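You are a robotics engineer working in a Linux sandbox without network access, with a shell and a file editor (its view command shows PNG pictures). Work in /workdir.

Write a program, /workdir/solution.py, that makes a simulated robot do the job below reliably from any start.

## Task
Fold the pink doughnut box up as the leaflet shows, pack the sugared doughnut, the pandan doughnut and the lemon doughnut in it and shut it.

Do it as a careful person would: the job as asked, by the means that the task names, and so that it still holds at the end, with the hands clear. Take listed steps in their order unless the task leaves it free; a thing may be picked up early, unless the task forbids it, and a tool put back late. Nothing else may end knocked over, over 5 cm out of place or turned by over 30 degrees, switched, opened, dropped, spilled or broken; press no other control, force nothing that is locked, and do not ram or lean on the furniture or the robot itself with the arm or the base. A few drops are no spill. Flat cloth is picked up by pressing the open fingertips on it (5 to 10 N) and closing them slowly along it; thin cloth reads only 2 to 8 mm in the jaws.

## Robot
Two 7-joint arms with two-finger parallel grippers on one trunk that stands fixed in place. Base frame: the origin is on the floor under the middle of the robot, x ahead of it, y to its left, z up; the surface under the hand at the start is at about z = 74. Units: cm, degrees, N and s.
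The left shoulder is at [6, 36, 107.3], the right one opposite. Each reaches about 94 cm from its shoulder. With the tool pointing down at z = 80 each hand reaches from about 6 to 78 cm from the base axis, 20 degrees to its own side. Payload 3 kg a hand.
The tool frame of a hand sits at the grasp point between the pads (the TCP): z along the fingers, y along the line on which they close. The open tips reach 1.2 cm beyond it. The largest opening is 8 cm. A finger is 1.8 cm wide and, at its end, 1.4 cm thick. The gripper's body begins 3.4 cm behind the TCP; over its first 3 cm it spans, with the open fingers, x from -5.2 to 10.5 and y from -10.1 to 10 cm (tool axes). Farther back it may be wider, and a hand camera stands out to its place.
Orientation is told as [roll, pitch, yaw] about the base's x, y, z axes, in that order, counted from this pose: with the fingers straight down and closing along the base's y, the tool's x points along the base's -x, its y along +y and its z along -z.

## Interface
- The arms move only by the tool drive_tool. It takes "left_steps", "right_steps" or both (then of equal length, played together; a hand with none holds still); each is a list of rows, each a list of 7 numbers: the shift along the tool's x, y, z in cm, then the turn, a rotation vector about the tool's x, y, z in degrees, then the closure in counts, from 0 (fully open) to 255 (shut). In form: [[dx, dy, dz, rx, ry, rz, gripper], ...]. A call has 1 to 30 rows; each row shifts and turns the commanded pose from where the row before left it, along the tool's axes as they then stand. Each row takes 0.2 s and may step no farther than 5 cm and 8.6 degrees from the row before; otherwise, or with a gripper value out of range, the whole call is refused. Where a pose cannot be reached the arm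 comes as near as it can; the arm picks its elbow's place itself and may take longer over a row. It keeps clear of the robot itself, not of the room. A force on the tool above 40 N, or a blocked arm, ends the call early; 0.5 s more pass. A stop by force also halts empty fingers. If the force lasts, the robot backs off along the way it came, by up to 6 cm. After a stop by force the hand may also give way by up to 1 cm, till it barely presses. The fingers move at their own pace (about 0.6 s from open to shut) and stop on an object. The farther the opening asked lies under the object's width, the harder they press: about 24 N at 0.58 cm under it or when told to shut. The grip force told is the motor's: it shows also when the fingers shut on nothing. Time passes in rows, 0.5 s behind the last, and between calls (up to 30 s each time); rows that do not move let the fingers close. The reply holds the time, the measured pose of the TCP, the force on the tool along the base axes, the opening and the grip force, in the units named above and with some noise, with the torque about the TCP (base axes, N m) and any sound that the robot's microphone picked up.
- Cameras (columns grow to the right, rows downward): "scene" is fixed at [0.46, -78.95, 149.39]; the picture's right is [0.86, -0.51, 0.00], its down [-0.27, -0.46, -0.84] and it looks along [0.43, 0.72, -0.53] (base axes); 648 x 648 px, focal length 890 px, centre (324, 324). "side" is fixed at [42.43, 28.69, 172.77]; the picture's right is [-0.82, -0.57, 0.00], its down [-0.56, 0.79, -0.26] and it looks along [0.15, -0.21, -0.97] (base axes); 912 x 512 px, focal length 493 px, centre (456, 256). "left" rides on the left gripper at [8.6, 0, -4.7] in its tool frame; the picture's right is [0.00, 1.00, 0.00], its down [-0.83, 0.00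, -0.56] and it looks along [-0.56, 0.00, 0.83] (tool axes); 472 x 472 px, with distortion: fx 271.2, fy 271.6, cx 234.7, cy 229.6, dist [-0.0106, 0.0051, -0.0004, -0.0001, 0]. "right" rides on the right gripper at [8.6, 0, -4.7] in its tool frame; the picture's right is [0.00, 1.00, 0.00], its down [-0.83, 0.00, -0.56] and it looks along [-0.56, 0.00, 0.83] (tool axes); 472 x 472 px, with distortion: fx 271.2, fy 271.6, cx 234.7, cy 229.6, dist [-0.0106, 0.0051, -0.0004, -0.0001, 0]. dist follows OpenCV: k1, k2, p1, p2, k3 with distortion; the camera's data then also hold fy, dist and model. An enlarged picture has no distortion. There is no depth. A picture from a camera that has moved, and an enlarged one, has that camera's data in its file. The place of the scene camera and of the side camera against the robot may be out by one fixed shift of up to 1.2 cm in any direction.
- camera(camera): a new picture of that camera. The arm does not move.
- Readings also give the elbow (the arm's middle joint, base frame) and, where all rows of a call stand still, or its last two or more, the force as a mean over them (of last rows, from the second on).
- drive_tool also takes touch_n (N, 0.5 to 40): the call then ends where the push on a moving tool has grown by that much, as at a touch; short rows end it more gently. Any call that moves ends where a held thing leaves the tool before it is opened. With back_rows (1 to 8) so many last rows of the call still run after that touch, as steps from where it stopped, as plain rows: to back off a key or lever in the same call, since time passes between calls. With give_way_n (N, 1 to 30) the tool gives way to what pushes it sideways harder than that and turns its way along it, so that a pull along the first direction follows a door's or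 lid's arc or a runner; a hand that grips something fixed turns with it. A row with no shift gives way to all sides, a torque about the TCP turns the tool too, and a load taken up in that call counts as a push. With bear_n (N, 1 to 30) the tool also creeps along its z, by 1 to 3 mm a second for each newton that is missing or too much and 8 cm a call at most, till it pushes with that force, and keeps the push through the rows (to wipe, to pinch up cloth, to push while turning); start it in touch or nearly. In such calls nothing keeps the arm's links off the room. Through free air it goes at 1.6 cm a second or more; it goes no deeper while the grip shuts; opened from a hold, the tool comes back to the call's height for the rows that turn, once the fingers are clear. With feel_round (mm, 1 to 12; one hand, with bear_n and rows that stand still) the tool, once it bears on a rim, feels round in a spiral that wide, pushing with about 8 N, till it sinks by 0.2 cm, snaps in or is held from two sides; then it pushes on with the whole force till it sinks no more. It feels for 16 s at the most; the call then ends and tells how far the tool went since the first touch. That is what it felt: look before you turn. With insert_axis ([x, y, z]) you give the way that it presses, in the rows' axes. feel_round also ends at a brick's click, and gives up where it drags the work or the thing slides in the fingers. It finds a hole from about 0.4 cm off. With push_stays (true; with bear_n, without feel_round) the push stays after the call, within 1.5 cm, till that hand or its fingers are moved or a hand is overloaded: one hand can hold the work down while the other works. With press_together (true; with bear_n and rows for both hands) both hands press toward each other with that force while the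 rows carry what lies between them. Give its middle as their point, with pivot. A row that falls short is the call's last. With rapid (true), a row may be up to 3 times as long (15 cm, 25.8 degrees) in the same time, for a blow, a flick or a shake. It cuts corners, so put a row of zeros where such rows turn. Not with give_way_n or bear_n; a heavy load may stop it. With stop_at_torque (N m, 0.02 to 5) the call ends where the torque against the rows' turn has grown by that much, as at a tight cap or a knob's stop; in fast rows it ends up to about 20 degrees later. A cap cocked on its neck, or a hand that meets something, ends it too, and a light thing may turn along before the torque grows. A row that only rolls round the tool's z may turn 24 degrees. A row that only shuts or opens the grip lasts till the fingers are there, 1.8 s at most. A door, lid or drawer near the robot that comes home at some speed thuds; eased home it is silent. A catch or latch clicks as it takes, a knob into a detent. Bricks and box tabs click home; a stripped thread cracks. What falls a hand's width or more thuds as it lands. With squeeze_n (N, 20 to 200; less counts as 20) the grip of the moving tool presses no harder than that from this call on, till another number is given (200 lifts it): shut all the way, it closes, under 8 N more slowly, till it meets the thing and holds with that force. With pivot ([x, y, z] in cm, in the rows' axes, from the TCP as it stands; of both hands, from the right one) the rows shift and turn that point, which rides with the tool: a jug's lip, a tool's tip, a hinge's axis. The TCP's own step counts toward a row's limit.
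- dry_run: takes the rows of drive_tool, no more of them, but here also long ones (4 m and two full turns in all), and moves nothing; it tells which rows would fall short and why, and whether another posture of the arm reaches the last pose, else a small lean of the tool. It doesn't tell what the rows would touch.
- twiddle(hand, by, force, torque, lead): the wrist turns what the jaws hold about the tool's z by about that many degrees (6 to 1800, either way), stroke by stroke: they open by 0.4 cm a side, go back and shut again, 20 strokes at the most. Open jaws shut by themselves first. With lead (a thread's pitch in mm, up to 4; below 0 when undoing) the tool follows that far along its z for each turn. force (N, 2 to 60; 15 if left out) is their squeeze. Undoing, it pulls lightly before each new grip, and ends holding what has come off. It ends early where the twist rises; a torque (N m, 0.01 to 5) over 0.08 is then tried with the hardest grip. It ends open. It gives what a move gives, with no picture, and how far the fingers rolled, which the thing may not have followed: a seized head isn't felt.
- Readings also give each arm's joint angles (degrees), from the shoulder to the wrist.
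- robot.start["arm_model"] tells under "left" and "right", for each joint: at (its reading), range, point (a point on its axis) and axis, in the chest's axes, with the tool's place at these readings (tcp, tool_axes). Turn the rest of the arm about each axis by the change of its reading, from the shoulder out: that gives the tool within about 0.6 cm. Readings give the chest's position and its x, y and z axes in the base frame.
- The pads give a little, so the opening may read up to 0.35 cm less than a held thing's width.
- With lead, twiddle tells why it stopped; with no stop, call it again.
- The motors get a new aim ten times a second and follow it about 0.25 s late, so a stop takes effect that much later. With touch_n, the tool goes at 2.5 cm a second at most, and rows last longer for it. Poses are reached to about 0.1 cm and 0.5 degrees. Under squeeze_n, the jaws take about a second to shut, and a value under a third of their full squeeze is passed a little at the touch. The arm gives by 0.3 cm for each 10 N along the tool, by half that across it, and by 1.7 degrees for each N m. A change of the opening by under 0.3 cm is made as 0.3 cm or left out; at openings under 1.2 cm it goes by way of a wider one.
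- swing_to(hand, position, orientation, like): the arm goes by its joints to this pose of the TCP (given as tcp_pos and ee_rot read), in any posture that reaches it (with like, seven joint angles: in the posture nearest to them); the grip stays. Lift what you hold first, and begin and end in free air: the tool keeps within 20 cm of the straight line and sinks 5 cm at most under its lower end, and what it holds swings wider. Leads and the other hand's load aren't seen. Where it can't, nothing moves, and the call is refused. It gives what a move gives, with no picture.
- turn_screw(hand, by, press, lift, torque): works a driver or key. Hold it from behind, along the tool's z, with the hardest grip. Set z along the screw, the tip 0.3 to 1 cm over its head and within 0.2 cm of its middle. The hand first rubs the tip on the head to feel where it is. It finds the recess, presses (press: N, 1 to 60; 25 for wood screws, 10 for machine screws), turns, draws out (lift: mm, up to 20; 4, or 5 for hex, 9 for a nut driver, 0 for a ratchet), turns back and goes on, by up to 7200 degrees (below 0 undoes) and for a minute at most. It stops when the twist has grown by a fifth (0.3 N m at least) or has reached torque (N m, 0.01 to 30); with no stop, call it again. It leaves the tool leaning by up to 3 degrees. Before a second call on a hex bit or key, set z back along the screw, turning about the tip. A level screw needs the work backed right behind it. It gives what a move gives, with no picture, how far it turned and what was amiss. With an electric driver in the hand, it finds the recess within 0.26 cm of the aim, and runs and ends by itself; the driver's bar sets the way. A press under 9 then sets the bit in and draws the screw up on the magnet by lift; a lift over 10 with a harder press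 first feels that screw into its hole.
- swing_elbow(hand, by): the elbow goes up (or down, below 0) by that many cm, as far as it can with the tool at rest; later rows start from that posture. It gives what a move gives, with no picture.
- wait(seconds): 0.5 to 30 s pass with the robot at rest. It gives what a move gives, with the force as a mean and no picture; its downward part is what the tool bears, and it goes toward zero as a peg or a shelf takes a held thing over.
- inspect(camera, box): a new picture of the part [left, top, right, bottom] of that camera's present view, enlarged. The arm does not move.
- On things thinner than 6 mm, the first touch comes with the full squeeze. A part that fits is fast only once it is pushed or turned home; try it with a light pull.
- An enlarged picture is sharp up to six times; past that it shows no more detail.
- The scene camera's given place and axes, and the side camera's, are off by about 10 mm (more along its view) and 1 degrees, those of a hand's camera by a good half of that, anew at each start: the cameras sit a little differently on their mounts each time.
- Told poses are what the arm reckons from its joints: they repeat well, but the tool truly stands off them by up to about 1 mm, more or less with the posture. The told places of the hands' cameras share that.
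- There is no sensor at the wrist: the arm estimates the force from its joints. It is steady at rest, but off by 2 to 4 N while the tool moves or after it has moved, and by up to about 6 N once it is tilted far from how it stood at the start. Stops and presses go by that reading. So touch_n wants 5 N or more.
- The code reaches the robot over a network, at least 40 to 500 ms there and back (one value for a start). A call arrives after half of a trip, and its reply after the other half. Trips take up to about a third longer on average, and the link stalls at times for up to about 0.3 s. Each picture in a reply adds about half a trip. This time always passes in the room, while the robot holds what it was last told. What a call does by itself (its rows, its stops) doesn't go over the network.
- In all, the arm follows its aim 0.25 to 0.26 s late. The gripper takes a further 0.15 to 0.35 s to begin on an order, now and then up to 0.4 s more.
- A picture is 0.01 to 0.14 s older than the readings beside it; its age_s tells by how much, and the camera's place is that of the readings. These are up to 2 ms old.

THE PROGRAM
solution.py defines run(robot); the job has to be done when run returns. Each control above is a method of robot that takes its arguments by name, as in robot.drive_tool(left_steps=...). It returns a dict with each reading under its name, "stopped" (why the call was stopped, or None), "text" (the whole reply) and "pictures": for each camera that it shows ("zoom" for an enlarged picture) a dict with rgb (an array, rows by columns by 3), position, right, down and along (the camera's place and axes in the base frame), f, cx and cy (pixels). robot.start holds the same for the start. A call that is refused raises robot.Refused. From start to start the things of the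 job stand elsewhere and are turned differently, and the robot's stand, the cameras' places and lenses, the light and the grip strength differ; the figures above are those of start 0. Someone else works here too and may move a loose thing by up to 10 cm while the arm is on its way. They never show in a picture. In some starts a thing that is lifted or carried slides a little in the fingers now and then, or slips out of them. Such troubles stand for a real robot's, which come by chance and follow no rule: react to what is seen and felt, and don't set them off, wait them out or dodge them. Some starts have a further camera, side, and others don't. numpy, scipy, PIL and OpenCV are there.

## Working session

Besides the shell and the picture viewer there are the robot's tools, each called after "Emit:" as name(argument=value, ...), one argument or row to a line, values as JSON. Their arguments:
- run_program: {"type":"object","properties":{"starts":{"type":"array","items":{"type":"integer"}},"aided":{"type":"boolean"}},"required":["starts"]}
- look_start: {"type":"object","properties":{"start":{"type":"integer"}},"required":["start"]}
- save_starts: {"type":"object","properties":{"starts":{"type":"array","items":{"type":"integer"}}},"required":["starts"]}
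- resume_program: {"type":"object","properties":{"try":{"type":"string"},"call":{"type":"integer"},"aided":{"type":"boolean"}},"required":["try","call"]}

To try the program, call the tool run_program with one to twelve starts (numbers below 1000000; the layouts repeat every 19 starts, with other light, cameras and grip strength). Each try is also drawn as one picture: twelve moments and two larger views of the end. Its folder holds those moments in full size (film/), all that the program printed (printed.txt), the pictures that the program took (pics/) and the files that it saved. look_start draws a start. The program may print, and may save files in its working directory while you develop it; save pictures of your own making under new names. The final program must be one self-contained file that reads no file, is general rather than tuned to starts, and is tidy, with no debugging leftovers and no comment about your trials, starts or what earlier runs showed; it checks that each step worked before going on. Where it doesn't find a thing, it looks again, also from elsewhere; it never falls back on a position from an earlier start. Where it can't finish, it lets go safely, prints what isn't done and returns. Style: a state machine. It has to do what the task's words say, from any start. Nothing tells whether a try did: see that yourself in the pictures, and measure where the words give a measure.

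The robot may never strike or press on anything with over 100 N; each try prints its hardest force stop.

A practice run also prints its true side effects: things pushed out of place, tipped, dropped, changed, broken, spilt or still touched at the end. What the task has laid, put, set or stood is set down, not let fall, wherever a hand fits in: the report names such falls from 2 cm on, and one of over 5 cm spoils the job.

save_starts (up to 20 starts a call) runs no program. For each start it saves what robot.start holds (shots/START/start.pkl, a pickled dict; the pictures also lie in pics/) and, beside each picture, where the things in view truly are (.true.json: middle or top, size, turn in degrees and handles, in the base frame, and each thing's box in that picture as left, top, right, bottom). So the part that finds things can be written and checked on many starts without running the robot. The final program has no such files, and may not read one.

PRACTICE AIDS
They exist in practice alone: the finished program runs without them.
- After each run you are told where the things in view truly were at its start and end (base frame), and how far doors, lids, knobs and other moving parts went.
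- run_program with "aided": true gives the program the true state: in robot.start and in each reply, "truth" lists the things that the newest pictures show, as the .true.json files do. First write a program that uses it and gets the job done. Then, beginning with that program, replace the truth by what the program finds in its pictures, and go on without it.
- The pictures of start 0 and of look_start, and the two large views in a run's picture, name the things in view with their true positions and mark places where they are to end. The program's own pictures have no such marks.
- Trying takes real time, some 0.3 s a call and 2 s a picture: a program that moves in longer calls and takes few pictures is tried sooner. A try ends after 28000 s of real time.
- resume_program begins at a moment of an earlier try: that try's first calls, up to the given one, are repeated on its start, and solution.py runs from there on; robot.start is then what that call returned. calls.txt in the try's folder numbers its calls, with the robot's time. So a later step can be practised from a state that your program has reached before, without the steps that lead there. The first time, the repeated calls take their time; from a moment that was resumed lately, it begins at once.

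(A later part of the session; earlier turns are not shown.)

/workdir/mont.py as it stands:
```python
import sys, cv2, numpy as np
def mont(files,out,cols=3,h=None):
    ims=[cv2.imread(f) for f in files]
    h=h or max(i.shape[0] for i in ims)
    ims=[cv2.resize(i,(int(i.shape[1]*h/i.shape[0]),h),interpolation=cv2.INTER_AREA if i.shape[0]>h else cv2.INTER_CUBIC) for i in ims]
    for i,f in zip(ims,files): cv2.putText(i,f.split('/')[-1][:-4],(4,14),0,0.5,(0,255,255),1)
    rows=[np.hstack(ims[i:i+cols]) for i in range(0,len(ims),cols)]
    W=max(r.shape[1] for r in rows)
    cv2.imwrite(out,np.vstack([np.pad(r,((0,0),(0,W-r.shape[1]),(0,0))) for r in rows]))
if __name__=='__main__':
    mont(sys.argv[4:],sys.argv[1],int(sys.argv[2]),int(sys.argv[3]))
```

```bash
cd /workdir; cat src/job.py; cat src/aided.py; cat src/dev.py
```

```text
# ---------------------------------------------------------------- the job
# What has to stay off the serving board in each place: (half length, front, back) in the box's frame.
FLAT_ZONE = ((25.5, -7, 7), (16.5, -8, 29))
FLAP_ZONE = ((27.5, -8.5, 8.5),)
BOX_ZONE = ((15, -6, 12),)
RIGHT_SHOULDER = (6, -36)
# Where the doughnuts go, in turn: x, y, the TCP's height and the hand's lean.
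PLACES = ((0, 1.6, 3.85, 8), (-4.15, -1.9, 3.7, 0), (4.15, -1.9, 3.7, 0))


def clearance(box, zone, points):
    x, y, _ = box.local(points).T
    return min(np.hypot(np.maximum(abs(x) - half, 0), y - np.clip(y, front, back)).min() for half, front, back in zone)


def apart(a, b):
    """How far the card of a box moves between two frames."""
    return np.linalg.norm(a.o - b.o) + abs(wrap(a.yaw - b.yaw)) / 4


class Job:
    """The state machine. A state acts, looks at what came of it and names the next state, or raises Trouble."""

    def __init__(self, robot):
        self.robot, self.H = robot, Hands(robot)
        self.eyes = Eyes(robot, self.H)
        self.grip = None

    @property
    def box(self):
        return self.eyes.box

    def run(self, state=('survey',)):
        failures = Counter()
        while state:
            try:
                if failures[state]:
                    self.recover()
                state = getattr(self, state[0])(*state[1:])
            except (Trouble, self.robot.Refused) as trouble:
                failures[state] += 1
                print(f'{" ".join(state)}: {trouble}')
                if failures[state] > 4:
                    return self.give_up(state)
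        print('The box is folded, packed and shut.')

    def recover(self):
        self.withdraw()
        if self.box:
            self.eyes.look(*self.eyes.loose)

    def give_up(self, state):
        try:
            self.withdraw()
        except (Trouble, self.robot.Refused) as trouble:
            print(f'The hands are not clear: {trouble}')
        print(f'Not done: {" ".join(state)} and all that comes after it.')

    # ------------------------------------------------------------ hands to and from the box
    def lookout(self, hand):
        """High over that end of the box, with the camera looking along it."""
        return End(Frame(self.box.o, -90), hand).pose([21, 0, 35], 0, width=8)

    def post(self, *hands):
        """Sends free hands up to their lookouts."""
        H = self.H
        H.move({h: [Pose(np.r_[H.aim[h].p[:2], max(H.aim[h].p[2], TABLE + 28)], H.aim[h].R), self.lookout(h)]
                for h in hands})

    def release(self):
        if self.grip:
            H, (kind, hand), self.grip = self.H, self.grip, None
            H.go(hand, H.shifted(hand, 0, max(3.5, H.width(hand))))
            H.go(hand, H.shifted(hand, 6 * UP - (4 if kind == 'side' else 0) * self.box.R[:, 1]))
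            self.post(hand)

    def withdraw(self):
        """Takes both hands away from wherever they are; one that is hemmed in gets a second turn."""
        H, waiting = self.H, sorted(SIDE, key=lambda h: bool(self.grip) and h == self.grip[1])
        self.grip = None
        for hand in waiting:
            pinching = .1 < H.width(hand) < 2 and H.reply[hand + '_grip_force'] > 5
            if self.box and H.aim[hand].p[2] < TABLE + 27:
                with suppress(Trouble):
                    H.go(hand, H.shifted(hand, 0, 3.5 if pinching else None))
                    H.go(hand, H.shifted(hand, -8 * H.aim[hand].R[:, 2]), step=2)
        for hand in 2 * waiting if self.box else ():
            with suppress(Trouble):
                H.go(hand, H.shifted(hand, max(0, TABLE + 28 - H.aim[hand].p[2]) * UP + [0, -6 * SIDE[hand], 0]),
                     self.lookout(hand))
                waiting = [h for h in waiting if h != hand]
            if not waiting:
                break

    def approach(self, hand, way):
        """Brings a hand near along way(box), and again if the box has been moved in the meantime."""
        for _ in range(4):
            box = self.box
            self.H.go(hand, *way(box))
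            self.eyes.look()
            if apart(box, self.box) < 1.2:
                return
            self.post(hand)
        raise Trouble('the box does not stay in its place')

    def hold(self, kind, hand):
        """Has the other hand hold the box, in one of four ways, for work at this hand's end."""
        H, holder = self.H, OTHER[hand]
        if self.grip != (kind, holder):
            self.release()
            if kind == 'rim':
                self.approach(holder, lambda box: [rim_press(End(box, hand), z) for z in (16, 3)])
                H.press(holder, rim_press(End(self.box, hand)), 22)
            elif kind == 'side':
                self.approach(holder, lambda box: [side_grip(End(box, hand), *yz, 4.5) for yz in ((-10, 19), (-6, 5))])
                pinch_side(H, End(self.box, hand))
            else:
                self.approach(holder, lambda box: [front_grip(End(box, hand), kind == 'front', -7.5, z, 7) for z in (22, 6)])
                pinch_front(H, End(self.box, hand), kind == 'front')
                self.eyes.angles['front'] = 90
            self.grip = kind, holder
            self.eyes.look()
        return End(self.box, hand)

    def tow(self, x, y, yaw, zone):
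        """Tows the box by its front wall to the first place left of (x, y) that it can reach clear of the board."""
        start, doughnuts = self.box, self.eyes.doughnuts
        needed = min(7.7, clearance(start, zone, doughnuts) - .2)
        yaw = start.yaw + wrap(yaw - start.yaw)
        for y in np.arange(y, y + 30, .5):
            goal, turn = Frame([x, y, TABLE], yaw), Frame([min(x, start.o[0]), y, TABLE], start.yaw)
            passed = [Frame(a.o + k * (b.o - a.o), a.yaw + k * (b.yaw - a.yaw))
                      for a, b in ((start, turn), (turn, goal)) for k in np.linspace(0, 1, 15)]
            if clearance(goal, zone, doughnuts) > 7.7 and all(clearance(f, zone, doughnuts) > needed for f in passed):
                break
        if apart(start, goal) > 3:
            self.hold('tow', 'right')
            self.H.go('left', *[front_grip(End(f, 'right'), False) for f in (turn, goal)], step=1.5, turn=5)
            self.eyes.box = goal
            self.release()
            self.eyes.look()
            if apart(self.box, goal) > 3:
                raise Trouble('the box has not come along')

    def verify(self, least, **expected):
        """Looks at the panels that were just folded."""
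        self.eyes.angles.update(expected)
        self.eyes.look(*expected)
        for panel in expected:
            if self.eyes.angles[panel] < least:
                raise Trouble(f'the panel "{panel}" stands at {self.eyes.angles[panel]:.0f} degrees')

    # ------------------------------------------------------------ the states
    def survey(self):
        H, eyes = self.H, self.eyes
        for y in (0, 14, -14):
            H.move({h: [Pose(np.array([33, 10 + y - 18 * SIDE[h], TABLE + 38]), DOWNWARD, 8)] for h in SIDE})
            views = eyes.views()
            if eyes.find_blank(views):
                break
        else:
            raise Trouble('the flat box is nowhere to be seen')
        middle = Frame(self.box.world([0, 5, 0]), -90)
        H.move({h: [End(middle, h).pose([16, -8, 25], -45)] for h in SIDE})
        views += eyes.views()
        self.post(*SIDE)
        eyes.study(views + eyes.views())
        return 'front_wall',

    def front_wall(self):
        H, angle = self.H, self.eyes.angles['front']
        hand = 'right' if np.hypot(*(self.box.world([0, -20, 0])[:2] - RIGHT_SHOULDER)) < 78 else 'left'
        holder, k, bearing = OTHER[hand], SIDE[hand], 90 + 45 * SIDE[hand]
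        self.approach(holder, lambda box: [presser(box, -2.5 * k, 3.8, bearing, z) for z in (20, 4)])
        box, hinge = self.box, self.box.child(3 * k, -5.65, -90)
        aside = Frame(box.world([0, -14, 0]), np.clip(box.yaw, -120, -60))
        way_in = [Pose(aside.world(p), hinge.pose([0, 0, 0], 0).R, 0) for p in ([24 * k, 2, 22], [14 * k, -2, 11])]
        first = 25 if angle < 10 else int(angle) - 10
        if angle < 10:
            H.press(holder, presser(box, -2.5 * k, 3.8, bearing), 18)
            H.go(hand, *way_in)
            lift_front(H, hand, hinge)
        H.go(holder, H.shifted(holder, 2 * UP), presser(box, -4 * k, 9.5, bearing, 1.5))
        H.press(holder, presser(box, -4 * k, 9.5, bearing), 18)
        if angle >= 10:
            H.go(hand, *way_in, pusher(hinge, 9, min(first, 45), 27, 1.3))
        crease_front(H, hand, hinge, first)
        H.go(hand, *way_in[::-1])
        self.post(*SIDE)
        self.verify(72, front=84)
        return 'turn_blank',

    def turn_blank(self):
        self.tow(self.eyes.far - 37, 16, -45, FLAT_ZONE)
        return 'back_wall',

    def back_wall(self):
        H = self.H
        self.approach('right', lambda box: [presser(box, 20, 0, 0, z) for z in (22, 4)])
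        H.press('right', presser(self.box, 20, 0, 0), 20)
        fold_back(H, self.box, self.eyes.angles['back'])
        self.post(*SIDE)
        self.verify(76, back=86)
        return 'square_blank',

    def square_blank(self):
        self.tow(min(51, self.eyes.far - 24), 20, -90, FLAP_ZONE)
        return 'ears', 'right'

    def ears(self, hand):
        E, angles = self.hold('front', hand), self.eyes.angles
        if angles[hand + ' front ear'] < 65:
            fold_front_ear(self.H, E)
        if angles[hand + ' back ear'] < 65:
            fold_back_ear(self.H, E)
        self.post(hand)
        self.verify(65, **{hand + ' front ear': 88, hand + ' back ear': 85})
        return ('ears', 'left') if hand == 'right' else ('raise_flap', 'left')

    def raise_flap(self, hand):
        E = self.hold('front', hand)
        if hand == 'left':
            erect_back(self.H, E)
        lift_flap(self.H, E)
        self.post(hand)
        self.verify(22, **{hand + ' outer': 35})
        return 'side_wall', hand

    def side_wall(self, hand):
        E = self.hold('front', hand)
        self.H.go(hand, E.pose([30, 0, 24], -45), E.pose([30, 0, 12], -90))
        roll_flap(self.H, E)
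        self.post(hand)
        self.eyes.angles.update({hand + ' ' + p: 90 for p in ('top', 'inner', 'front ear', 'back ear')}, back=90)
        self.verify(80, **{hand + ' outer': 90})
        return ('raise_flap', 'right') if hand == 'left' else ('bring_near',)

    def bring_near(self):
        if self.box.o[1] > 24:
            self.tow(min(50, self.eyes.far - 24), 20, -90, BOX_ZONE)
        return 'wing', 'right'

    def wing(self, hand):
        fold_wing(self.H, self.hold('front' if hand == 'right' else 'side', hand))
        self.post(hand)
        self.verify(84, **{hand + ' wing': 92})
        return ('wing', 'left') if hand == 'right' else ('tuck',)

    def tuck(self):
        angles = self.eyes.angles
        fold_tuck(self.H, self.hold('side', 'left'), angles['lid'], angles['tuck'])
        self.post('left')
        angles.update(lid=-38, tuck=77)
        self.release()
        self.eyes.look('lid', 'tuck')
        if angles['tuck'] < 62 or angles['lid'] > -24:
            raise Trouble('the tuck flap is not creased or the lid is not wide open')
        return 'pack', '1'

    def pack(self, number):
        H, eyes = self.H, self.eyes
        x, y, z, lean = PLACES[int(number) - 1]
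        spot = eyes.doughnuts[int(number) - 1]

        def take(height, width=None):
            return Frame(spot, -90).pose([0, 0, height], -90, lean, width=width)

        def put(y, z, width=None):
            return self.box.pose([x, y, z], -90, lean, width=width)
        H.go('right', Pose(np.r_[spot[:2] - [8, 0], TABLE + 26], DOWNWARD, 7.5))
        eyes.views()
        H.go('right', take(12)._replace(p=take(12).p - [4, 0, 0]))
        eyes.views()
        H.go('right', take(5))
        eyes.views()
        H.go('right', take(.8), step=2)
        grip_doughnut(H, take(.8))
        H.go('right', take(9), step=2)
        if not holds_doughnut(H):
            raise Trouble('the doughnut has slipped')
        front = min(y, -.5)
        H.go('right', self.box.pose([22, -4, 11.5], -90, lean), put(-4, 11.5), step=2.5)
        eyes.look()
        H.go('right', put(front, 11), put(front, z + 2), put(min(y, .5), z + .5), put(y, z), step=1)
        H.go('right', *[put(y, z, 5.8)] * 3)
        H.go('right', put(min(y, .5), z + 1), put(front, z + 4), put(front, 14, 7.5), step=2)
        H.go('right', self.box.pose([4, -6, 22], -90, width=8))
        eyes.views()
        return ('pack', str(int(number) + 1)) if int(number) < 3 else ('shut',)

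    def shut(self):
        self.post('right')
        self.eyes.look('lid', 'tuck')
        angles = self.eyes.angles
        shut_lid(self.H, self.hold('rim', 'left'), angles['lid'], angles['tuck'])
        self.post('left')
        angles.update(lid=90, tuck=90)
        self.release()
        self.H.wait(20)
        self.verify(85, lid=90)


def run(robot):
    Job(robot).run()


# ---------------------------------------------------------------- aided eyes (development only)
TABLE, HALF = 74., .125
EDGES = [30,24,25.5,25,23.5,29,30,29,24.5,40,35,33.5,24.5,25.5,29,29.5,25,30.5,30.5]
BLANKS = [(52.3,26.1,-143),(45.2,28.8,-116),(40,4.5,-85),(46.8,15.1,-56),(41.5,20.3,-73),(43.1,25.9,-90),(51.3,22.4,-108),(53.9,27.4,-67),(47.8,19.6,-115),(59.2,24.7,-126),(54.4,26,-108),(55.9,30.4,-14),(43.5,17.6,-135),(43.2,23.1,-99),(47.8,14,-30),(48.1,13.5,-71),(44.9,26.6,-117),(44.7,18.7,-126),(50.6,24.2,-56)]
NAMES = ['front', 'back', 'lid', 'tuck'] + [h + ' ' + p for h in SIDE for p in ('front ear', 'back ear', 'outer', 'top', 'inner', 'wing')]
class Eyes:
    def __init__(s, robot, H):
        s.robot, s.H, s.box, s.angles, s.loose = robot, H, None, {n: 0. for n in NAMES}, ()
    def views(s):
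        return [s.robot.camera(camera=h) for h in SIDE]
    def look(s, *free):
        s.views(); s.box = true_box(); s.angles.update(true_angles())
    def find_blank(s, views):
        s.box = true_box(); return True
    def study(s, views):
        s.box = true_box()
        i = np.argmin([np.hypot(*(s.box.o[:2] - b[:2])) + abs(s.box.yaw - b[2]) for b in BLANKS]); s.far = EDGES[i] + 49
        s.doughnuts = np.array([KNOWN[n + ' doughnut']['centre'] for n in ('sugared', 'pandan', 'lemon')])


# ---------------------------------------------------------------- development only
import sys, pickle, time
np.set_printoptions(precision=2, suppress=True, linewidth=200)
LOG = open('log.txt', 'w')
_print = print
def log(*a): _print(*a, file=LOG, flush=True)
def print(*a): _print(*a); log('PRINT', *a)
def panel_name(n):
    return n.replace('pink doughnut box ', '').replace('lid wing', 'wing').replace('wall top', 'top').replace(' wall', '').replace(' flap', '')
def short(n): return n.replace('right ', 'R').replace('left ', 'L').replace(' ear', 'E')
KNOWN = {}; SHOTS = []; JOB = []
def true_box(z=74.):
    t = KNOWN['pink doughnut box']
    return Frame([t['centre'][0], t['centre'][1], z], t['yaw'])
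def true_angles(): return {panel_name(n): t['now'] for n, t in KNOWN.items() if 'now' in t}
class Spy:
    def __init__(s, r):
        s.r = r; s.start = r.start; s.Refused = r.Refused; s.n = 0; s.last = {}; s.note(r.start); s.t0 = time.time()
    def note(s, rep):
        for t in rep.get('truth', []): KNOWN[t['name']] = dict(t, call=s.n)
    def __getattr__(s, k):
        f = getattr(s.r, k)
        def g(*a, **kw):
            rep = f(*a, **kw); s.n += 1; s.note(rep)
            names, fr = [], sys._getframe(1)
            while fr and fr.f_code.co_name != 'run':
                if fr.f_code.co_name not in ('go', 'move', 'wait', 'views', '<listcomp>'): names.append(fr.f_code.co_name)
                fr = fr.f_back
            tag = '/'.join(names[::-1][:3])
            if k == 'camera':
                SHOTS.append(dict(n=s.n, tag=tag, hand=kw['camera'], known={a: dict(b) for a, b in KNOWN.items()}, pose=tuple(JOB[0].H.pose(kw['camera']))[:2] if kw['camera'] in SIDE else None,
                                  cam={a: b for a, b in rep['pictures'][kw['camera']].items() if a != 'rgb'}))
                pickle.dump(SHOTS, open('shots.pkl', 'wb'))
            if k in ('drive_tool', 'wait'): s.state(rep, tag, [h for h in SIDE if h + '_steps' in kw])
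            odd = [l for l in rep['text'].split('\n') if k != 'dry_run' and ('short' in l or 'sound' in l or 'heard' in l or 'microphone' in l or l.startswith('stopped'))]
            if odd: log('   !', s.n, ' '.join(odd)[:200])
            return rep
        return g
    def state(s, rep, tag, hands):
        f = lambda v, k: ','.join(f'{x:.{k}f}' for x in v)
        F = JOB[0].box or Frame([0, 0, 0], 0); A = true_angles()
        ch = {n: a for n, a in A.items() if abs(a - s.last.get(n, 0)) >= 2}; s.last.update(ch)
        b = KNOWN.get('pink doughnut box')
        bs = f"box({f(F.local(b['centre']), 1)})y{wrap(b['yaw'] - F.yaw):.0f}" + (f"t{b['tilt']}" if b['tilt'] else '') + ('' if b['call'] == s.n else '?') if b else ''
        hs = ' '.join(f"{h[0].upper()}({f(F.local(rep[h + '_tcp_pos']), 2 if 'lift' in tag or 'feel' in tag else 1)})F({f(np.array(rep[h + '_wrist_force']) @ F.R, 0)})w{rep[h + '_grip_width']:.1f}J({f(rep[h + '_joint angles'], 0)})" for h in hands)
        log(f"{s.n} {tag} t{rep['clock']:.0f} {hs} {bs}", ' '.join(f'{short(n)}={a:.0f}' for n, a in sorted(ch.items())))
def run(robot):
    spy = Spy(robot); job = Job(spy); JOB.append(job)
    job.run(*START(job)); log('real seconds', time.time() - spy.t0, 'cpu', time.process_time())
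def START(job): return ()
```

```bash
cd /workdir; for d in runs/06[3-7]*; do echo $d $(stat -c '%w|%y' $d | cut -c12-19,48-56) $(tail -1 $d/calls.txt | cut -c1-60) $(grep 'real seconds' $d/log.txt); done; nproc; cat lg v; ls runs/067_start2 runs/067_start2/pics | head -80
```

```text
runs/063_start5 16:08:5416:16:34. 242 799.7 s drive_tool real seconds 399.58298349380493 cpu 1.330625511
runs/064_start5 16:18:3416:33:49. 314 1011.1 s camera real seconds 849.4258651733398 cpu 1.91473227
runs/065_start0 16:36:2916:39:41. 50 82.0 s drive_tool real seconds 179.12956285476685 cpu 0.970224584
runs/065_start11 16:36:2616:40:07. 76 115.0 s drive_tool real seconds 206.69707798957825 cpu 1.013448134
runs/065_start13 16:35:4216:37:55. 39 53.1 s drive_tool real seconds 118.2069456577301 cpu 0.97032468
runs/065_start2 16:35:4116:40:10. 76 133.5 s drive_tool real seconds 253.85222554206848 cpu 1.174775907
runs/065_start4 16:35:4216:39:38. 72 116.5 s drive_tool real seconds 221.0049192905426 cpu 1.190730538
runs/065_start7 16:35:4116:38:12. 35 53.5 s drive_tool real seconds 138.17637467384338 cpu 0.886730876
runs/066_start2 16:42:1016:43:33. 23 31.7 s drive_tool
runs/067_start13 16:47:5417:18:44. 336 758.0 s drive_tool real seconds 1815.1743528842926 cpu 3.261974878
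runs/067_start2 16:47:5417:20:01. 356 874.9 s drive_tool real seconds 1888.3664247989655 cpu 3.500895656
2
#!/bin/bash
cut -c1-${1:-200} $(ls -d /workdir/runs/* | tail -1)/log.txt
#!/bin/bash
# v run pattern [width] : log lines without joint angles
sed -E 's/J\([^)]*\)//g; s/\(the readings are.*//; s/; the commanded pose.*//' /workdir/runs/$1*/log.txt | sed -n "$2" | cut -c1-${3:-170}
runs/067_start2:
calls.txt
film
film.png
log.txt
pics
printed.txt
shots.pkl
solution.py

runs/067_start2/pics:
000_left.json
000_left.png
000_right.json
000_right.png
000_scene.json
000_scene.png
000_side.json
000_side.png
002_left.json
002_left.png
003_right.json
003_right.png
006_left.json
006_left.png
007_right.json
007_right.png
009_left.json
009_left.png
010_right.json
010_right.png
013_left.json
013_left.png
014_right.json
014_right.png
037_left.json
037_left.png
038_right.json
038_right.png
040_left.json
040_left.png
041_right.json
041_right.png
069_left.json
069_left.png
070_right.json
070_right.png
073_left.json
073_left.png
074_right.json
074_right.png
113_left.json
113_left.png
114_right.json
114_right.png
116_left.json
116_left.png
117_right.json
117_right.png
120_left.json
120_left.png
121_right.json
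121_right.png
127_left.json
127_left.png
128_right.json
128_right.png
130_left.json
130_left.png
131_right.json
131_right.png
160_left.json
160_left.png
161_right.json
161_right.png
163_left.json
163_left.png
164_right.json
164_right.png
168_left.json
```

```bash
cd /workdir; ./v 067_start2 '120,185p' 200
```

```text
154 ears/fold_front_ear t372 R(17.9,-8.7,3.6)F(-1,-1,1)w8.0 box(-0.1,0.0,0.2)y0 
155 ears/fold_front_ear t376 R(13.8,-3.0,3.5)F(0,2,-0)w8.0 box(-0.1,0.1,0.1)y1 RfrontE=158
156 ears/fold_front_ear t397  box(-0.1,0.0,0.1)y0 RfrontE=156
157 ears/fold_front_ear t399 R(19.0,-4.1,3.6)F(-0,1,-1)w8.0 box(-0.1,0.0,0.1)y0 RfrontE=93
158 ears/fold_front_ear t401 R(26.0,-5.0,12.0)F(-1,1,-1)w8.0 box(-0.1,0.0,0.2)y0 
159 ears/fold_back_ear/lay_hand t405 R(21.1,10.0,5.8)F(-0,-0,2)w0.0 box(-0.1,0.0,0.2)y0 
160 ears/fold_back_ear t407 R(15.3,10.5,3.6)F(-0,0,1)w0.0 box(-0.1,0.0,0.2)y0 
161 ears/fold_back_ear t413 R(9.6,2.9,3.6)F(2,-1,2)w0.0 box(-0.5,0.3,0.1)y2 back=72 RbackE=122 Rwing=74
162 ears/fold_back_ear t434  box(-0.4,0.3,0.1)y2 
163 ears/fold_back_ear t437 R(14.3,3.8,3.6)F(-1,0,-0)w0.0 box(-0.2,0.1,0.1)y1 back=76 RbackE=72 Rwing=43
164 ears/fold_back_ear t438 R(21.0,1.9,5.9)F(-1,2,0)w0.0 box(-0.2,0.1,0.1)y1 
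165 ears/fold_back_ear/stand_hand t442 R(28.0,-0.0,16.0)F(0,0,-1)w0.0 box(-0.2,0.1,0.1)y1 
166 ears/post t446 R(20.9,-0.0,34.8)F(1,-1,0)w8.0 box(-0.2,0.1,0.2)y1 
169 ears/hold/release t448 L(-5.5,-5.7,4.9)F(-1,0,-1)w3.5 box(0.0,0.0,0.1)y0 front=84
170 ears/hold/release t449 L(-5.4,-5.7,10.6)F(-2,1,-2)w3.5 box(0.0,0.0,0.1)y0 
171 ears/hold/release t452 L(-20.9,0.4,35.0)F(-2,0,-2)w8.0 box(0.0,0.0,0.1)y0 
172 ears/hold/approach t455 R(5.5,-7.6,10.5)F(1,0,1)w7.0 box(0.0,0.0,0.1)y0 
175 ears/hold/pinch_front t459 R(5.5,-5.8,4.8)F(0,-0,-0)w0.3 box(-0.0,-0.2,0.2)y0 front=90
176 ears/hold/pinch_front t460 R(5.5,-5.8,4.8)F(1,-1,6)w0.3 box(-0.0,-0.2,0.1)y0 
179 ears/fold_front_ear t465 L(-17.9,-8.6,8.7)F(-0,1,-0)w8.0 box(0.0,0.0,0.1)y0 
180 ears/fold_front_ear t466 L(-17.9,-8.6,3.6)F(-1,2,-1)w8.0 box(0.0,0.0,0.1)y0 
181 ears/fold_front_ear t470 L(-13.8,-3.0,3.7)F(-2,2,-1)w8.0 box(0.0,0.1,0.1)y0 LfrontE=156
182 ears/fold_front_ear t491  box(0.0,0.1,0.1)y0 
183 ears/fold_front_ear t494 L(-19.0,-4.0,3.6)F(2,0,-0)w8.0 box(0.0,0.1,0.1)y0 LfrontE=93
184 ears/fold_front_ear t495 L(-26.0,-5.0,12.0)F(-2,3,1)w8.0 box(0.0,0.1,0.1)y0 
185 ears/fold_back_ear/lay_hand t500 L(-20.9,10.1,6.0)F(1,-2,-0)w0.0 box(0.0,0.1,0.1)y0 
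186 ears/fold_back_ear t501 L(-15.3,10.5,3.7)F(-0,-4,-0)w0.0 box(0.0,0.1,0.1)y0 
187 ears/fold_back_ear t508 L(-9.5,3.0,3.7)F(-1,-4,-0)w0.0 box(0.0,0.1,0.1)y0 back=80 LbackE=142
188 ears/fold_back_ear t528  box(0.0,0.1,0.1)y0 
189 ears/fold_back_ear t531 L(-14.3,3.9,3.7)F(1,-2,-1)w0.0 box(0.0,0.1,0.1)y0 LbackE=84
190 ears/fold_back_ear t532 L(-21.0,2.0,6.0)F(1,-2,1)w0.0 box(0.0,0.1,0.1)y0 
191 ears/fold_back_ear/stand_hand t536 L(-27.9,0.0,16.0)F(-2,0,-2)w0.0 box(0.0,0.1,0.1)y0 Rwing=37
192 ears/post t540 L(-20.9,0.4,34.9)F(-2,1,-1)w8.0 box(0.0,0.1,0.1)y0 
195 raise_flap/erect_back/lay_hand t547 L(-21.0,10.1,6.0)F(0,-3,-2)w0.0 box(0.0,0.0,0.1)y0 
196 raise_flap/erect_back t549 L(-10.0,11.6,4.5)F(-0,-2,-2)w3.0 box(0.0,0.0,0.1)y0 
197 raise_flap/erect_back t551 L(-10.2,8.4,4.5)F(-2,1,1)w2.9 box(-0.1,-0.2,0.1)y1 back=92 lid=6
198 raise_flap/erect_back t553 L(-21.0,10.0,6.0)F(-0,-2,0)w0.0 box(-0.1,-0.1,0.1)y1 back=87 Rwing=34
199 raise_flap/erect_back/stand_hand t557 L(-27.9,0.0,16.0)F(2,0,1)w0.0 box(-0.1,-0.1,0.1)y0 lid=10
200 raise_flap/lift_flap t561 L(-26.64,-0.17,3.73)F(-0,0,-2)w0.0 box(-0.0,-0.1,0.1)y0 
201 raise_flap/lift_flap/walk t563 L(-26.67,-0.14,1.66)F(-2,-1,1)w0.0 box(-0.0,-0.1,0.1)y0 
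202 raise_flap/lift_flap/walk t564 L(-26.68,-0.13,1.24)F(-2,-1,6)w0.0 box(-0.0,-0.1,0.1)y0 
203 raise_flap/lift_flap/walk t566 L(-26.67,-0.16,1.36)F(-2,1,0)w0.0 box(-0.0,-0.1,0.1)y0 
204 raise_flap/lift_flap/walk t568 L(-26.06,-0.15,1.29)F(-2,1,-0)w0.0 box(-0.0,-0.1,0.1)y0 
205 raise_flap/lift_flap/walk t569 L(-25.64,-0.21,1.29)F(-1,1,-1)w0.0 box(-0.0,-0.1,0.1)y0 
206 raise_flap/lift_flap/walk t570 L(-25.40,-0.20,1.30)F(-0,0,-1)w0.0 box(-0.0,-0.1,0.1)y0 
207 raise_flap/lift_flap/walk t571 L(-25.37,-0.15,1.32)F(-2,-0,-1)w0.0 box(-0.0,-0.1,0.1)y0 
208 raise_flap/lift_flap/walk t572 L(-25.29,-0.13,1.29)F(-6,0,1)w0.0 box(-0.0,-0.1,0.1)y0 
209 raise_flap/lift_flap/walk t573 L(-25.22,-0.12,1.29)F(-7,0,0)w0.0 box(0.1,-0.1,0.1)y0 
210 raise_flap/lift_flap/walk t576 L(-25.03,0.48,1.70)F(-5,0,-0)w0.0 box(0.2,-0.0,0.1)y0 Linner=2 Ltop=2
211 raise_flap/lift_flap t579 L(-23.48,-0.06,6.44)F(-3,-0,-1)w0.0 box(0.1,-0.0,0.1)y0 Linner=12 Louter=16 Ltop=13
212 raise_flap/lift_flap t581 L(-16.38,-0.01,12.21)F(-2,-0,-1)w0.0 box(0.1,-0.0,0.1)y0 Linner=8 Louter=60 Ltop=15
213 raise_flap/lift_flap t597  box(0.1,-0.0,0.1)y0 
214 raise_flap/lift_flap t600 L(-23.25,-0.05,6.20)F(-2,-0,-0)w0.0 box(0.1,-0.0,0.1)y0 Linner=1 Louter=32 Ltop=6
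215 raise_flap/lift_flap t603 L(-29.92,0.01,12.03)F(-2,-1,-1)w8.0 box(0.0,0.0,0.1)y0 
216 raise_flap/post t607 L(-20.8,0.4,35.0)F(-1,0,0)w8.0 box(0.0,0.0,0.1)y0 
219 side_wall t611 L(-29.9,0.0,12.0)F(-3,0,-1)w8.0 box(0.0,0.0,0.1)y0 
220 side_wall/roll_flap t613 L(-27.9,-0.7,6.2)F(-5,1,3)w7.9 box(-0.0,-0.1,0.1)y0 
221 side_wall/roll_flap t618 L(-17.0,-0.5,11.3)F(-4,-2,-2)w8.0 box(0.0,0.0,0.1)y0 LbackE=88 Linner=5 Louter=81 Ltop=11
222 side_wall/roll_flap t621 L(-10.7,-0.9,7.2)F(0,1,2)w8.0 box(0.0,0.0,0.1)y0 Linner=11 Louter=90 Ltop=95
223 side_wall/roll_flap t623 L(-8.8,-0.9,7.0)F(-2,2,-1)w4.1 box(0.0,0.0,0.1)y0 LbackE=93 Ltop=97
224 side_wall/roll_flap/clamp t626 L(-9.0,-0.8,4.1)F(-1,2,4)w3.8 box(0.0,0.0,0.1)y0 Linner=44
225 side_wall/roll_flap/clamp t627  box(0.0,0.0,0.1)y0 
226 side_wall/roll_flap/clamp t629 L(-9.6,-0.7,3.8)F(-3,3,3)w2.6 box(0.0,0.0,0.1)y0 LbackE=91 Linner=59
227 side_wall/roll_flap/clamp t630  box(0.0,0.0,0.1)y0 
228 side_wall/roll_flap/clamp t632 L(-10.0,-0.7,4.0)F(1,1,-0)w2.0 box(0.0,0.0,0.2)y0 LfrontE=90 Linner=78 Ltop=87
229 side_wall/roll_flap/clamp t633  box(0.0,0.0,0.1)y0 Linner=87 Ltop=80
```

```bash
cd /workdir; grep -h 'stopped' runs/06[57]*/log.txt | sed -E 's/[0-9]+/N/g' | sort | uniq -c | sort -rn | head -8 | cut -c1-260; grep -h 'force' runs/06[57]*/log.txt | head -3 | cut -c1-300; ./v 067_start2 '75,119p' 150 | grep -E 'back=|lid='; ls runs/064_start5/pics | grep png | tr '\n' ' '; ls runs/067_start2/pics | grep png | tr '\n' ' '
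```

```text
     12 PRINT front_wall: stopped in row N (left hand): the force on the tool passed its limit at N N (the readings are from after the stop); the commanded pose is now the measured one
     12    ! N stopped in row N (left hand): the force on the tool passed its limit at N N (the readings are from after the stop); the commanded pose is now the measured one
     10    ! N stopped in row N (right hand): the force on the tool passed its limit at N N (the readings are from after the stop); the commanded pose is now the measured one
      5 PRINT side_wall right: stopped in row N (right hand): the force on the tool passed its limit at N N (the readings are from after the stop); the commanded pose is now the measured one
      5 PRINT front_wall: stopped in row N (right hand): the force on the tool passed its limit at N N (the readings are from after the stop); the commanded pose is now the measured one
      1    ! N stopped in row N (left hand): the held thing left the tool; the commanded pose is now the measured one
   ! 17 stopped in row 8 (left hand): the force on the tool passed its limit at 40 N (the readings are from after the stop); the commanded pose is now the measured one
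PRINT front_wall: stopped in row 8 (left hand): the force on the tool passed its limit at 40 N (the readings are from after the stop); the commanded pose is now the measured one
   ! 46 stopped in row 11 (right hand): the force on the tool passed its limit at 40 N (the readings are from after the stop); the commanded pose is now the measured one
122 back_wall/fold_back t255 L(4.5,27.3,10.3)F(-1,4,-2)w0.0 box(-0.0,-0.3,0.2)y1 back=14 lid=14 tuck=5
123 back_wall/fold_back t260 L(3.1,12.4,20.2)F(1,2,-2)w0.0 box(-0.0,-0.3,0.2)y1 back=53 lid=30
124 back_wall/fold_back t266 L(-0.9,2.8,4.7)F(-2,4,8)w0.0 box(0.1,-0.2,0.1)y1 back=138 LbackE=-3 lid=13 RbackE=-3
125 back_wall/fold_back t268 L(-0.9,2.5,4.3)F(-3,7,16)w0.0 box(0.1,-0.2,0.1)y1 back=142 LbackE=-10 RbackE=-10
126 back_wall/fold_back t299  box(-0.0,-0.3,0.1)y1 back=145 front=82 LbackE=-21 lid=11 RbackE=-21
128 back_wall/fold_back t334 L(3.9,14.0,19.5)F(-0,-1,-1)w0.0 box(0.1,-0.4,0.2)y1 back=88 RbackE=-10 tuck=0
136 square_blank/tow/hold t346 L(0.1,-5.7,4.1)F(-0,1,2)w0.3 box(-0.1,-0.1,0.2)y0 back=84 front=90
140 square_blank/tow t352 L(2.6,8.3,4.1)F(-1,-0,1)w0.3 box(6.5,12.4,0.2)y-46 back=79
197_left.png 198_right.png 201_left.png 202_right.png 207_left.png 208_right.png 211_left.png 212_right.png 215_left.png 216_right.png 225_left.png 226_right.png 231_left.png 232_right.png 235_left.png 236_right.png 245_left.png 246_right.png 261_left.png 262_right.png 264_left.png 265_right.png 267_left.png 268_right.png 270_left.png 271_right.png 278_left.png 279_right.png 284_left.png 285_right.png 288_left.png 289_right.png 291_left.png 292_right.png 294_left.png 295_right.png 305_left.png 306_right.png 311_left.png 312_right.png 314_left.png 315_right.png 317_left.png 318_right.png 321_left.png 322_right.png 329_left.png 330_right.png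 335_left.png 336_right.png 338_left.png 339_right.png 341_left.png 342_right.png 345_left.png 346_right.png 361_left.png 362_right.png 000_left.png 000_right.png 000_scene.png 000_side.png 002_left.png 003_right.png 006_left.png 007_right.png 009_left.png 010_right.png 013_left.png 014_right.png 037_left.png 038_right.png 040_left.png 041_right.png 069_left.png 070_right.png 073_left.png 074_right.png 113_left.png 114_right.png 116_left.png 117_right.png 120_left.png 121_right.png 127_left.png 128_right.png 130_left.png 131_right.png 160_left.png 161_right.png 163_left.png 164_right.png 168_left.png 169_right.png 174_left.png 175_right.png 177_left.png 178_right.png 181_left.png 182_right.png 200_left.png 201_right.png 206_left.png 207_right.png 211_left.png 212_right.png 229_left.png 230_right.png 255_left.png 256_right.png 279_left.png 280_right.png 285_left.png 286_right.png 290_left.png 291_right.png 310_left.png 311_right.png 322_left.png 323_right.png 326_left.png 327_right.png 330_left.png 331_right.png 342_left.png 343_right.png 345_left.png 346_right.png 350_left.png 351_right.png 362_left.png 363_right.png 365_left.png 366_right.png 369_left.png 370_right.png 382_left.png 383_right.png 385_left.png 386_right.png 389_left.png 390_right.png 
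```

```bash
cd /workdir; P=runs/067_start2/pics; python3 mont.py /tmp/m.png 4 400 $P/002_left.png $P/003_right.png $P/006_left.png $P/007_right.png $P/009_left.png $P/010_right.png $P/013_left.png $P/014_right.png $P/113_left.png $P/114_right.png $P/127_left.png $P/128_right.png
```

```text
(no output)
```

View /tmp/m.png

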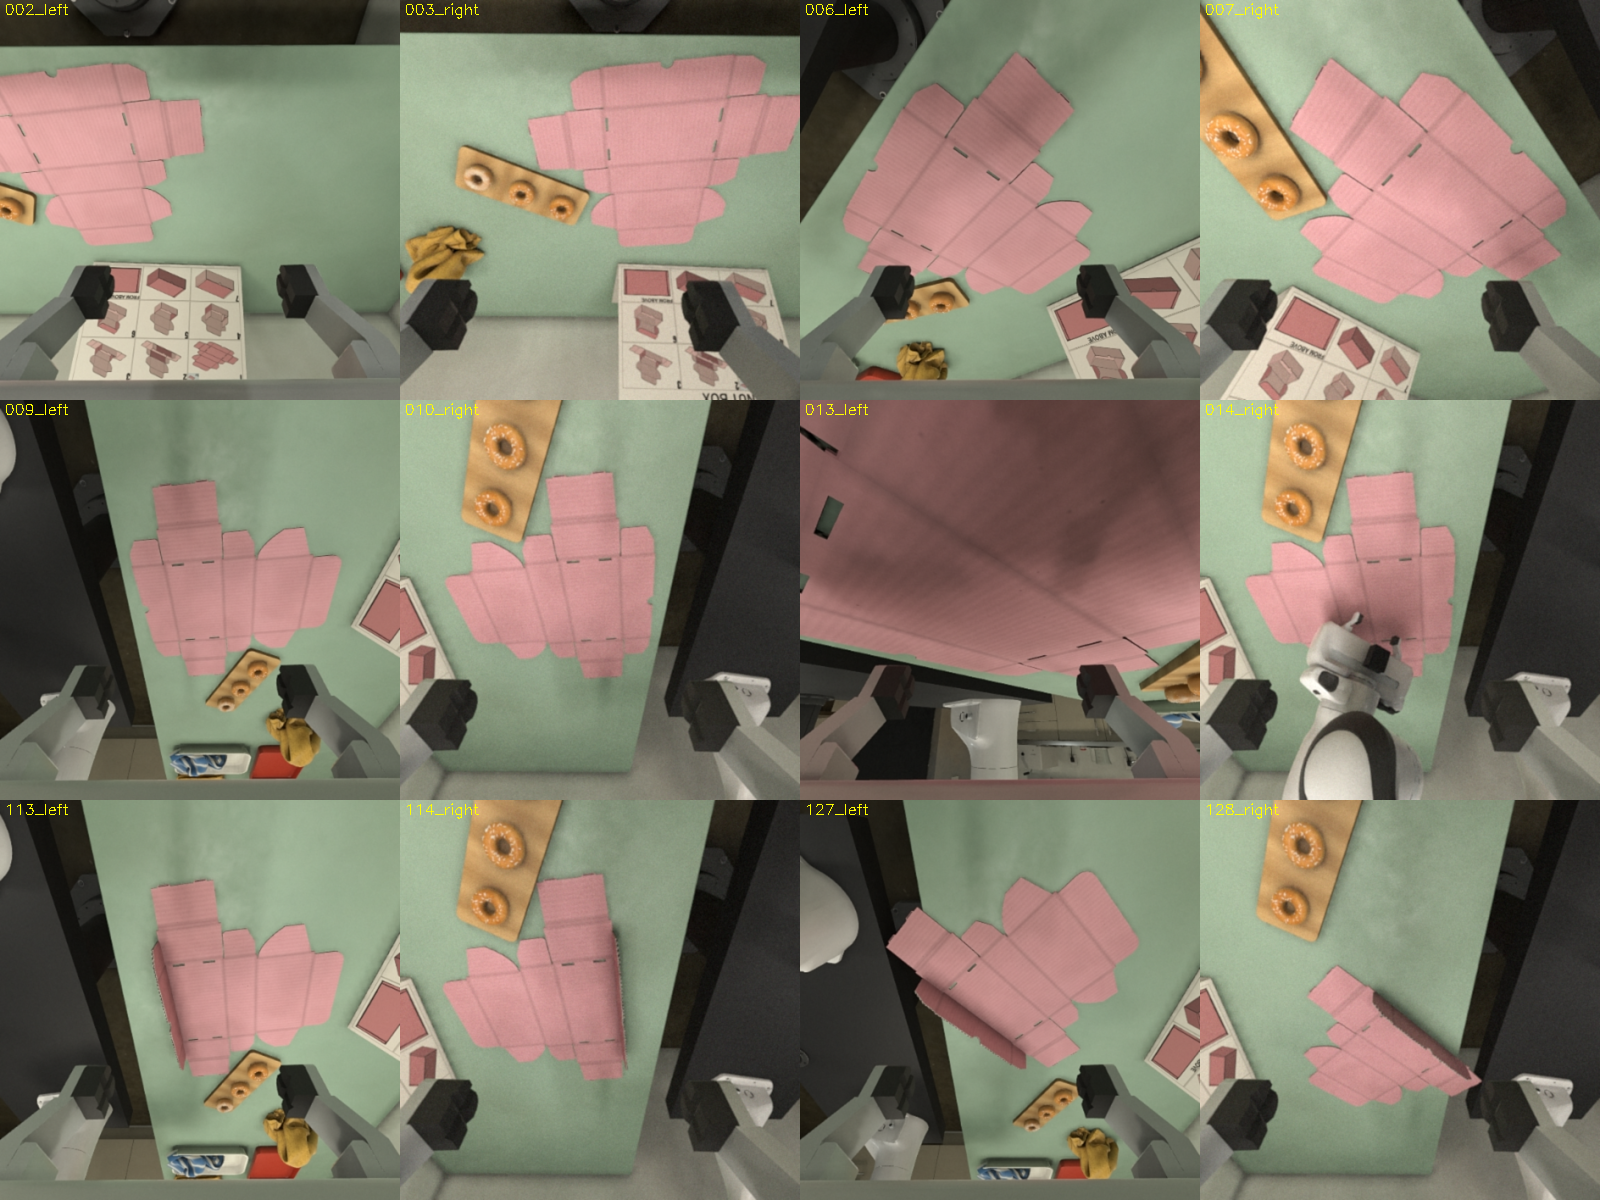

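```bash
cd /workdir; P=runs/067_start2/pics; Q=runs/064_start5/pics; python3 mont.py /tmp/m.png 4 400 $P/160_left.png $P/161_right.png $P/174_left.png $P/175_right.png $P/181_left.png $P/182_right.png $P/200_left.png $P/201_right.png $P/255_left.png $P/256_right.png $P/279_left.png $P/280_right.png; python3 mont.py /tmp/m2.png 4 400 $Q/225_left.png $Q/226_right.png $Q/245_left.png $Q/246_right.png $Q/261_left.png $Q/262_right.png $Q/265_right.png $Q/268_right.png $Q/271_right.png $Q/278_left.png $Q/279_right.png $Q/285_right.png $Q/341_left.png $Q/342_right.png $Q/361_left.png $Q/362_right.png
```

```text
(no output)
```

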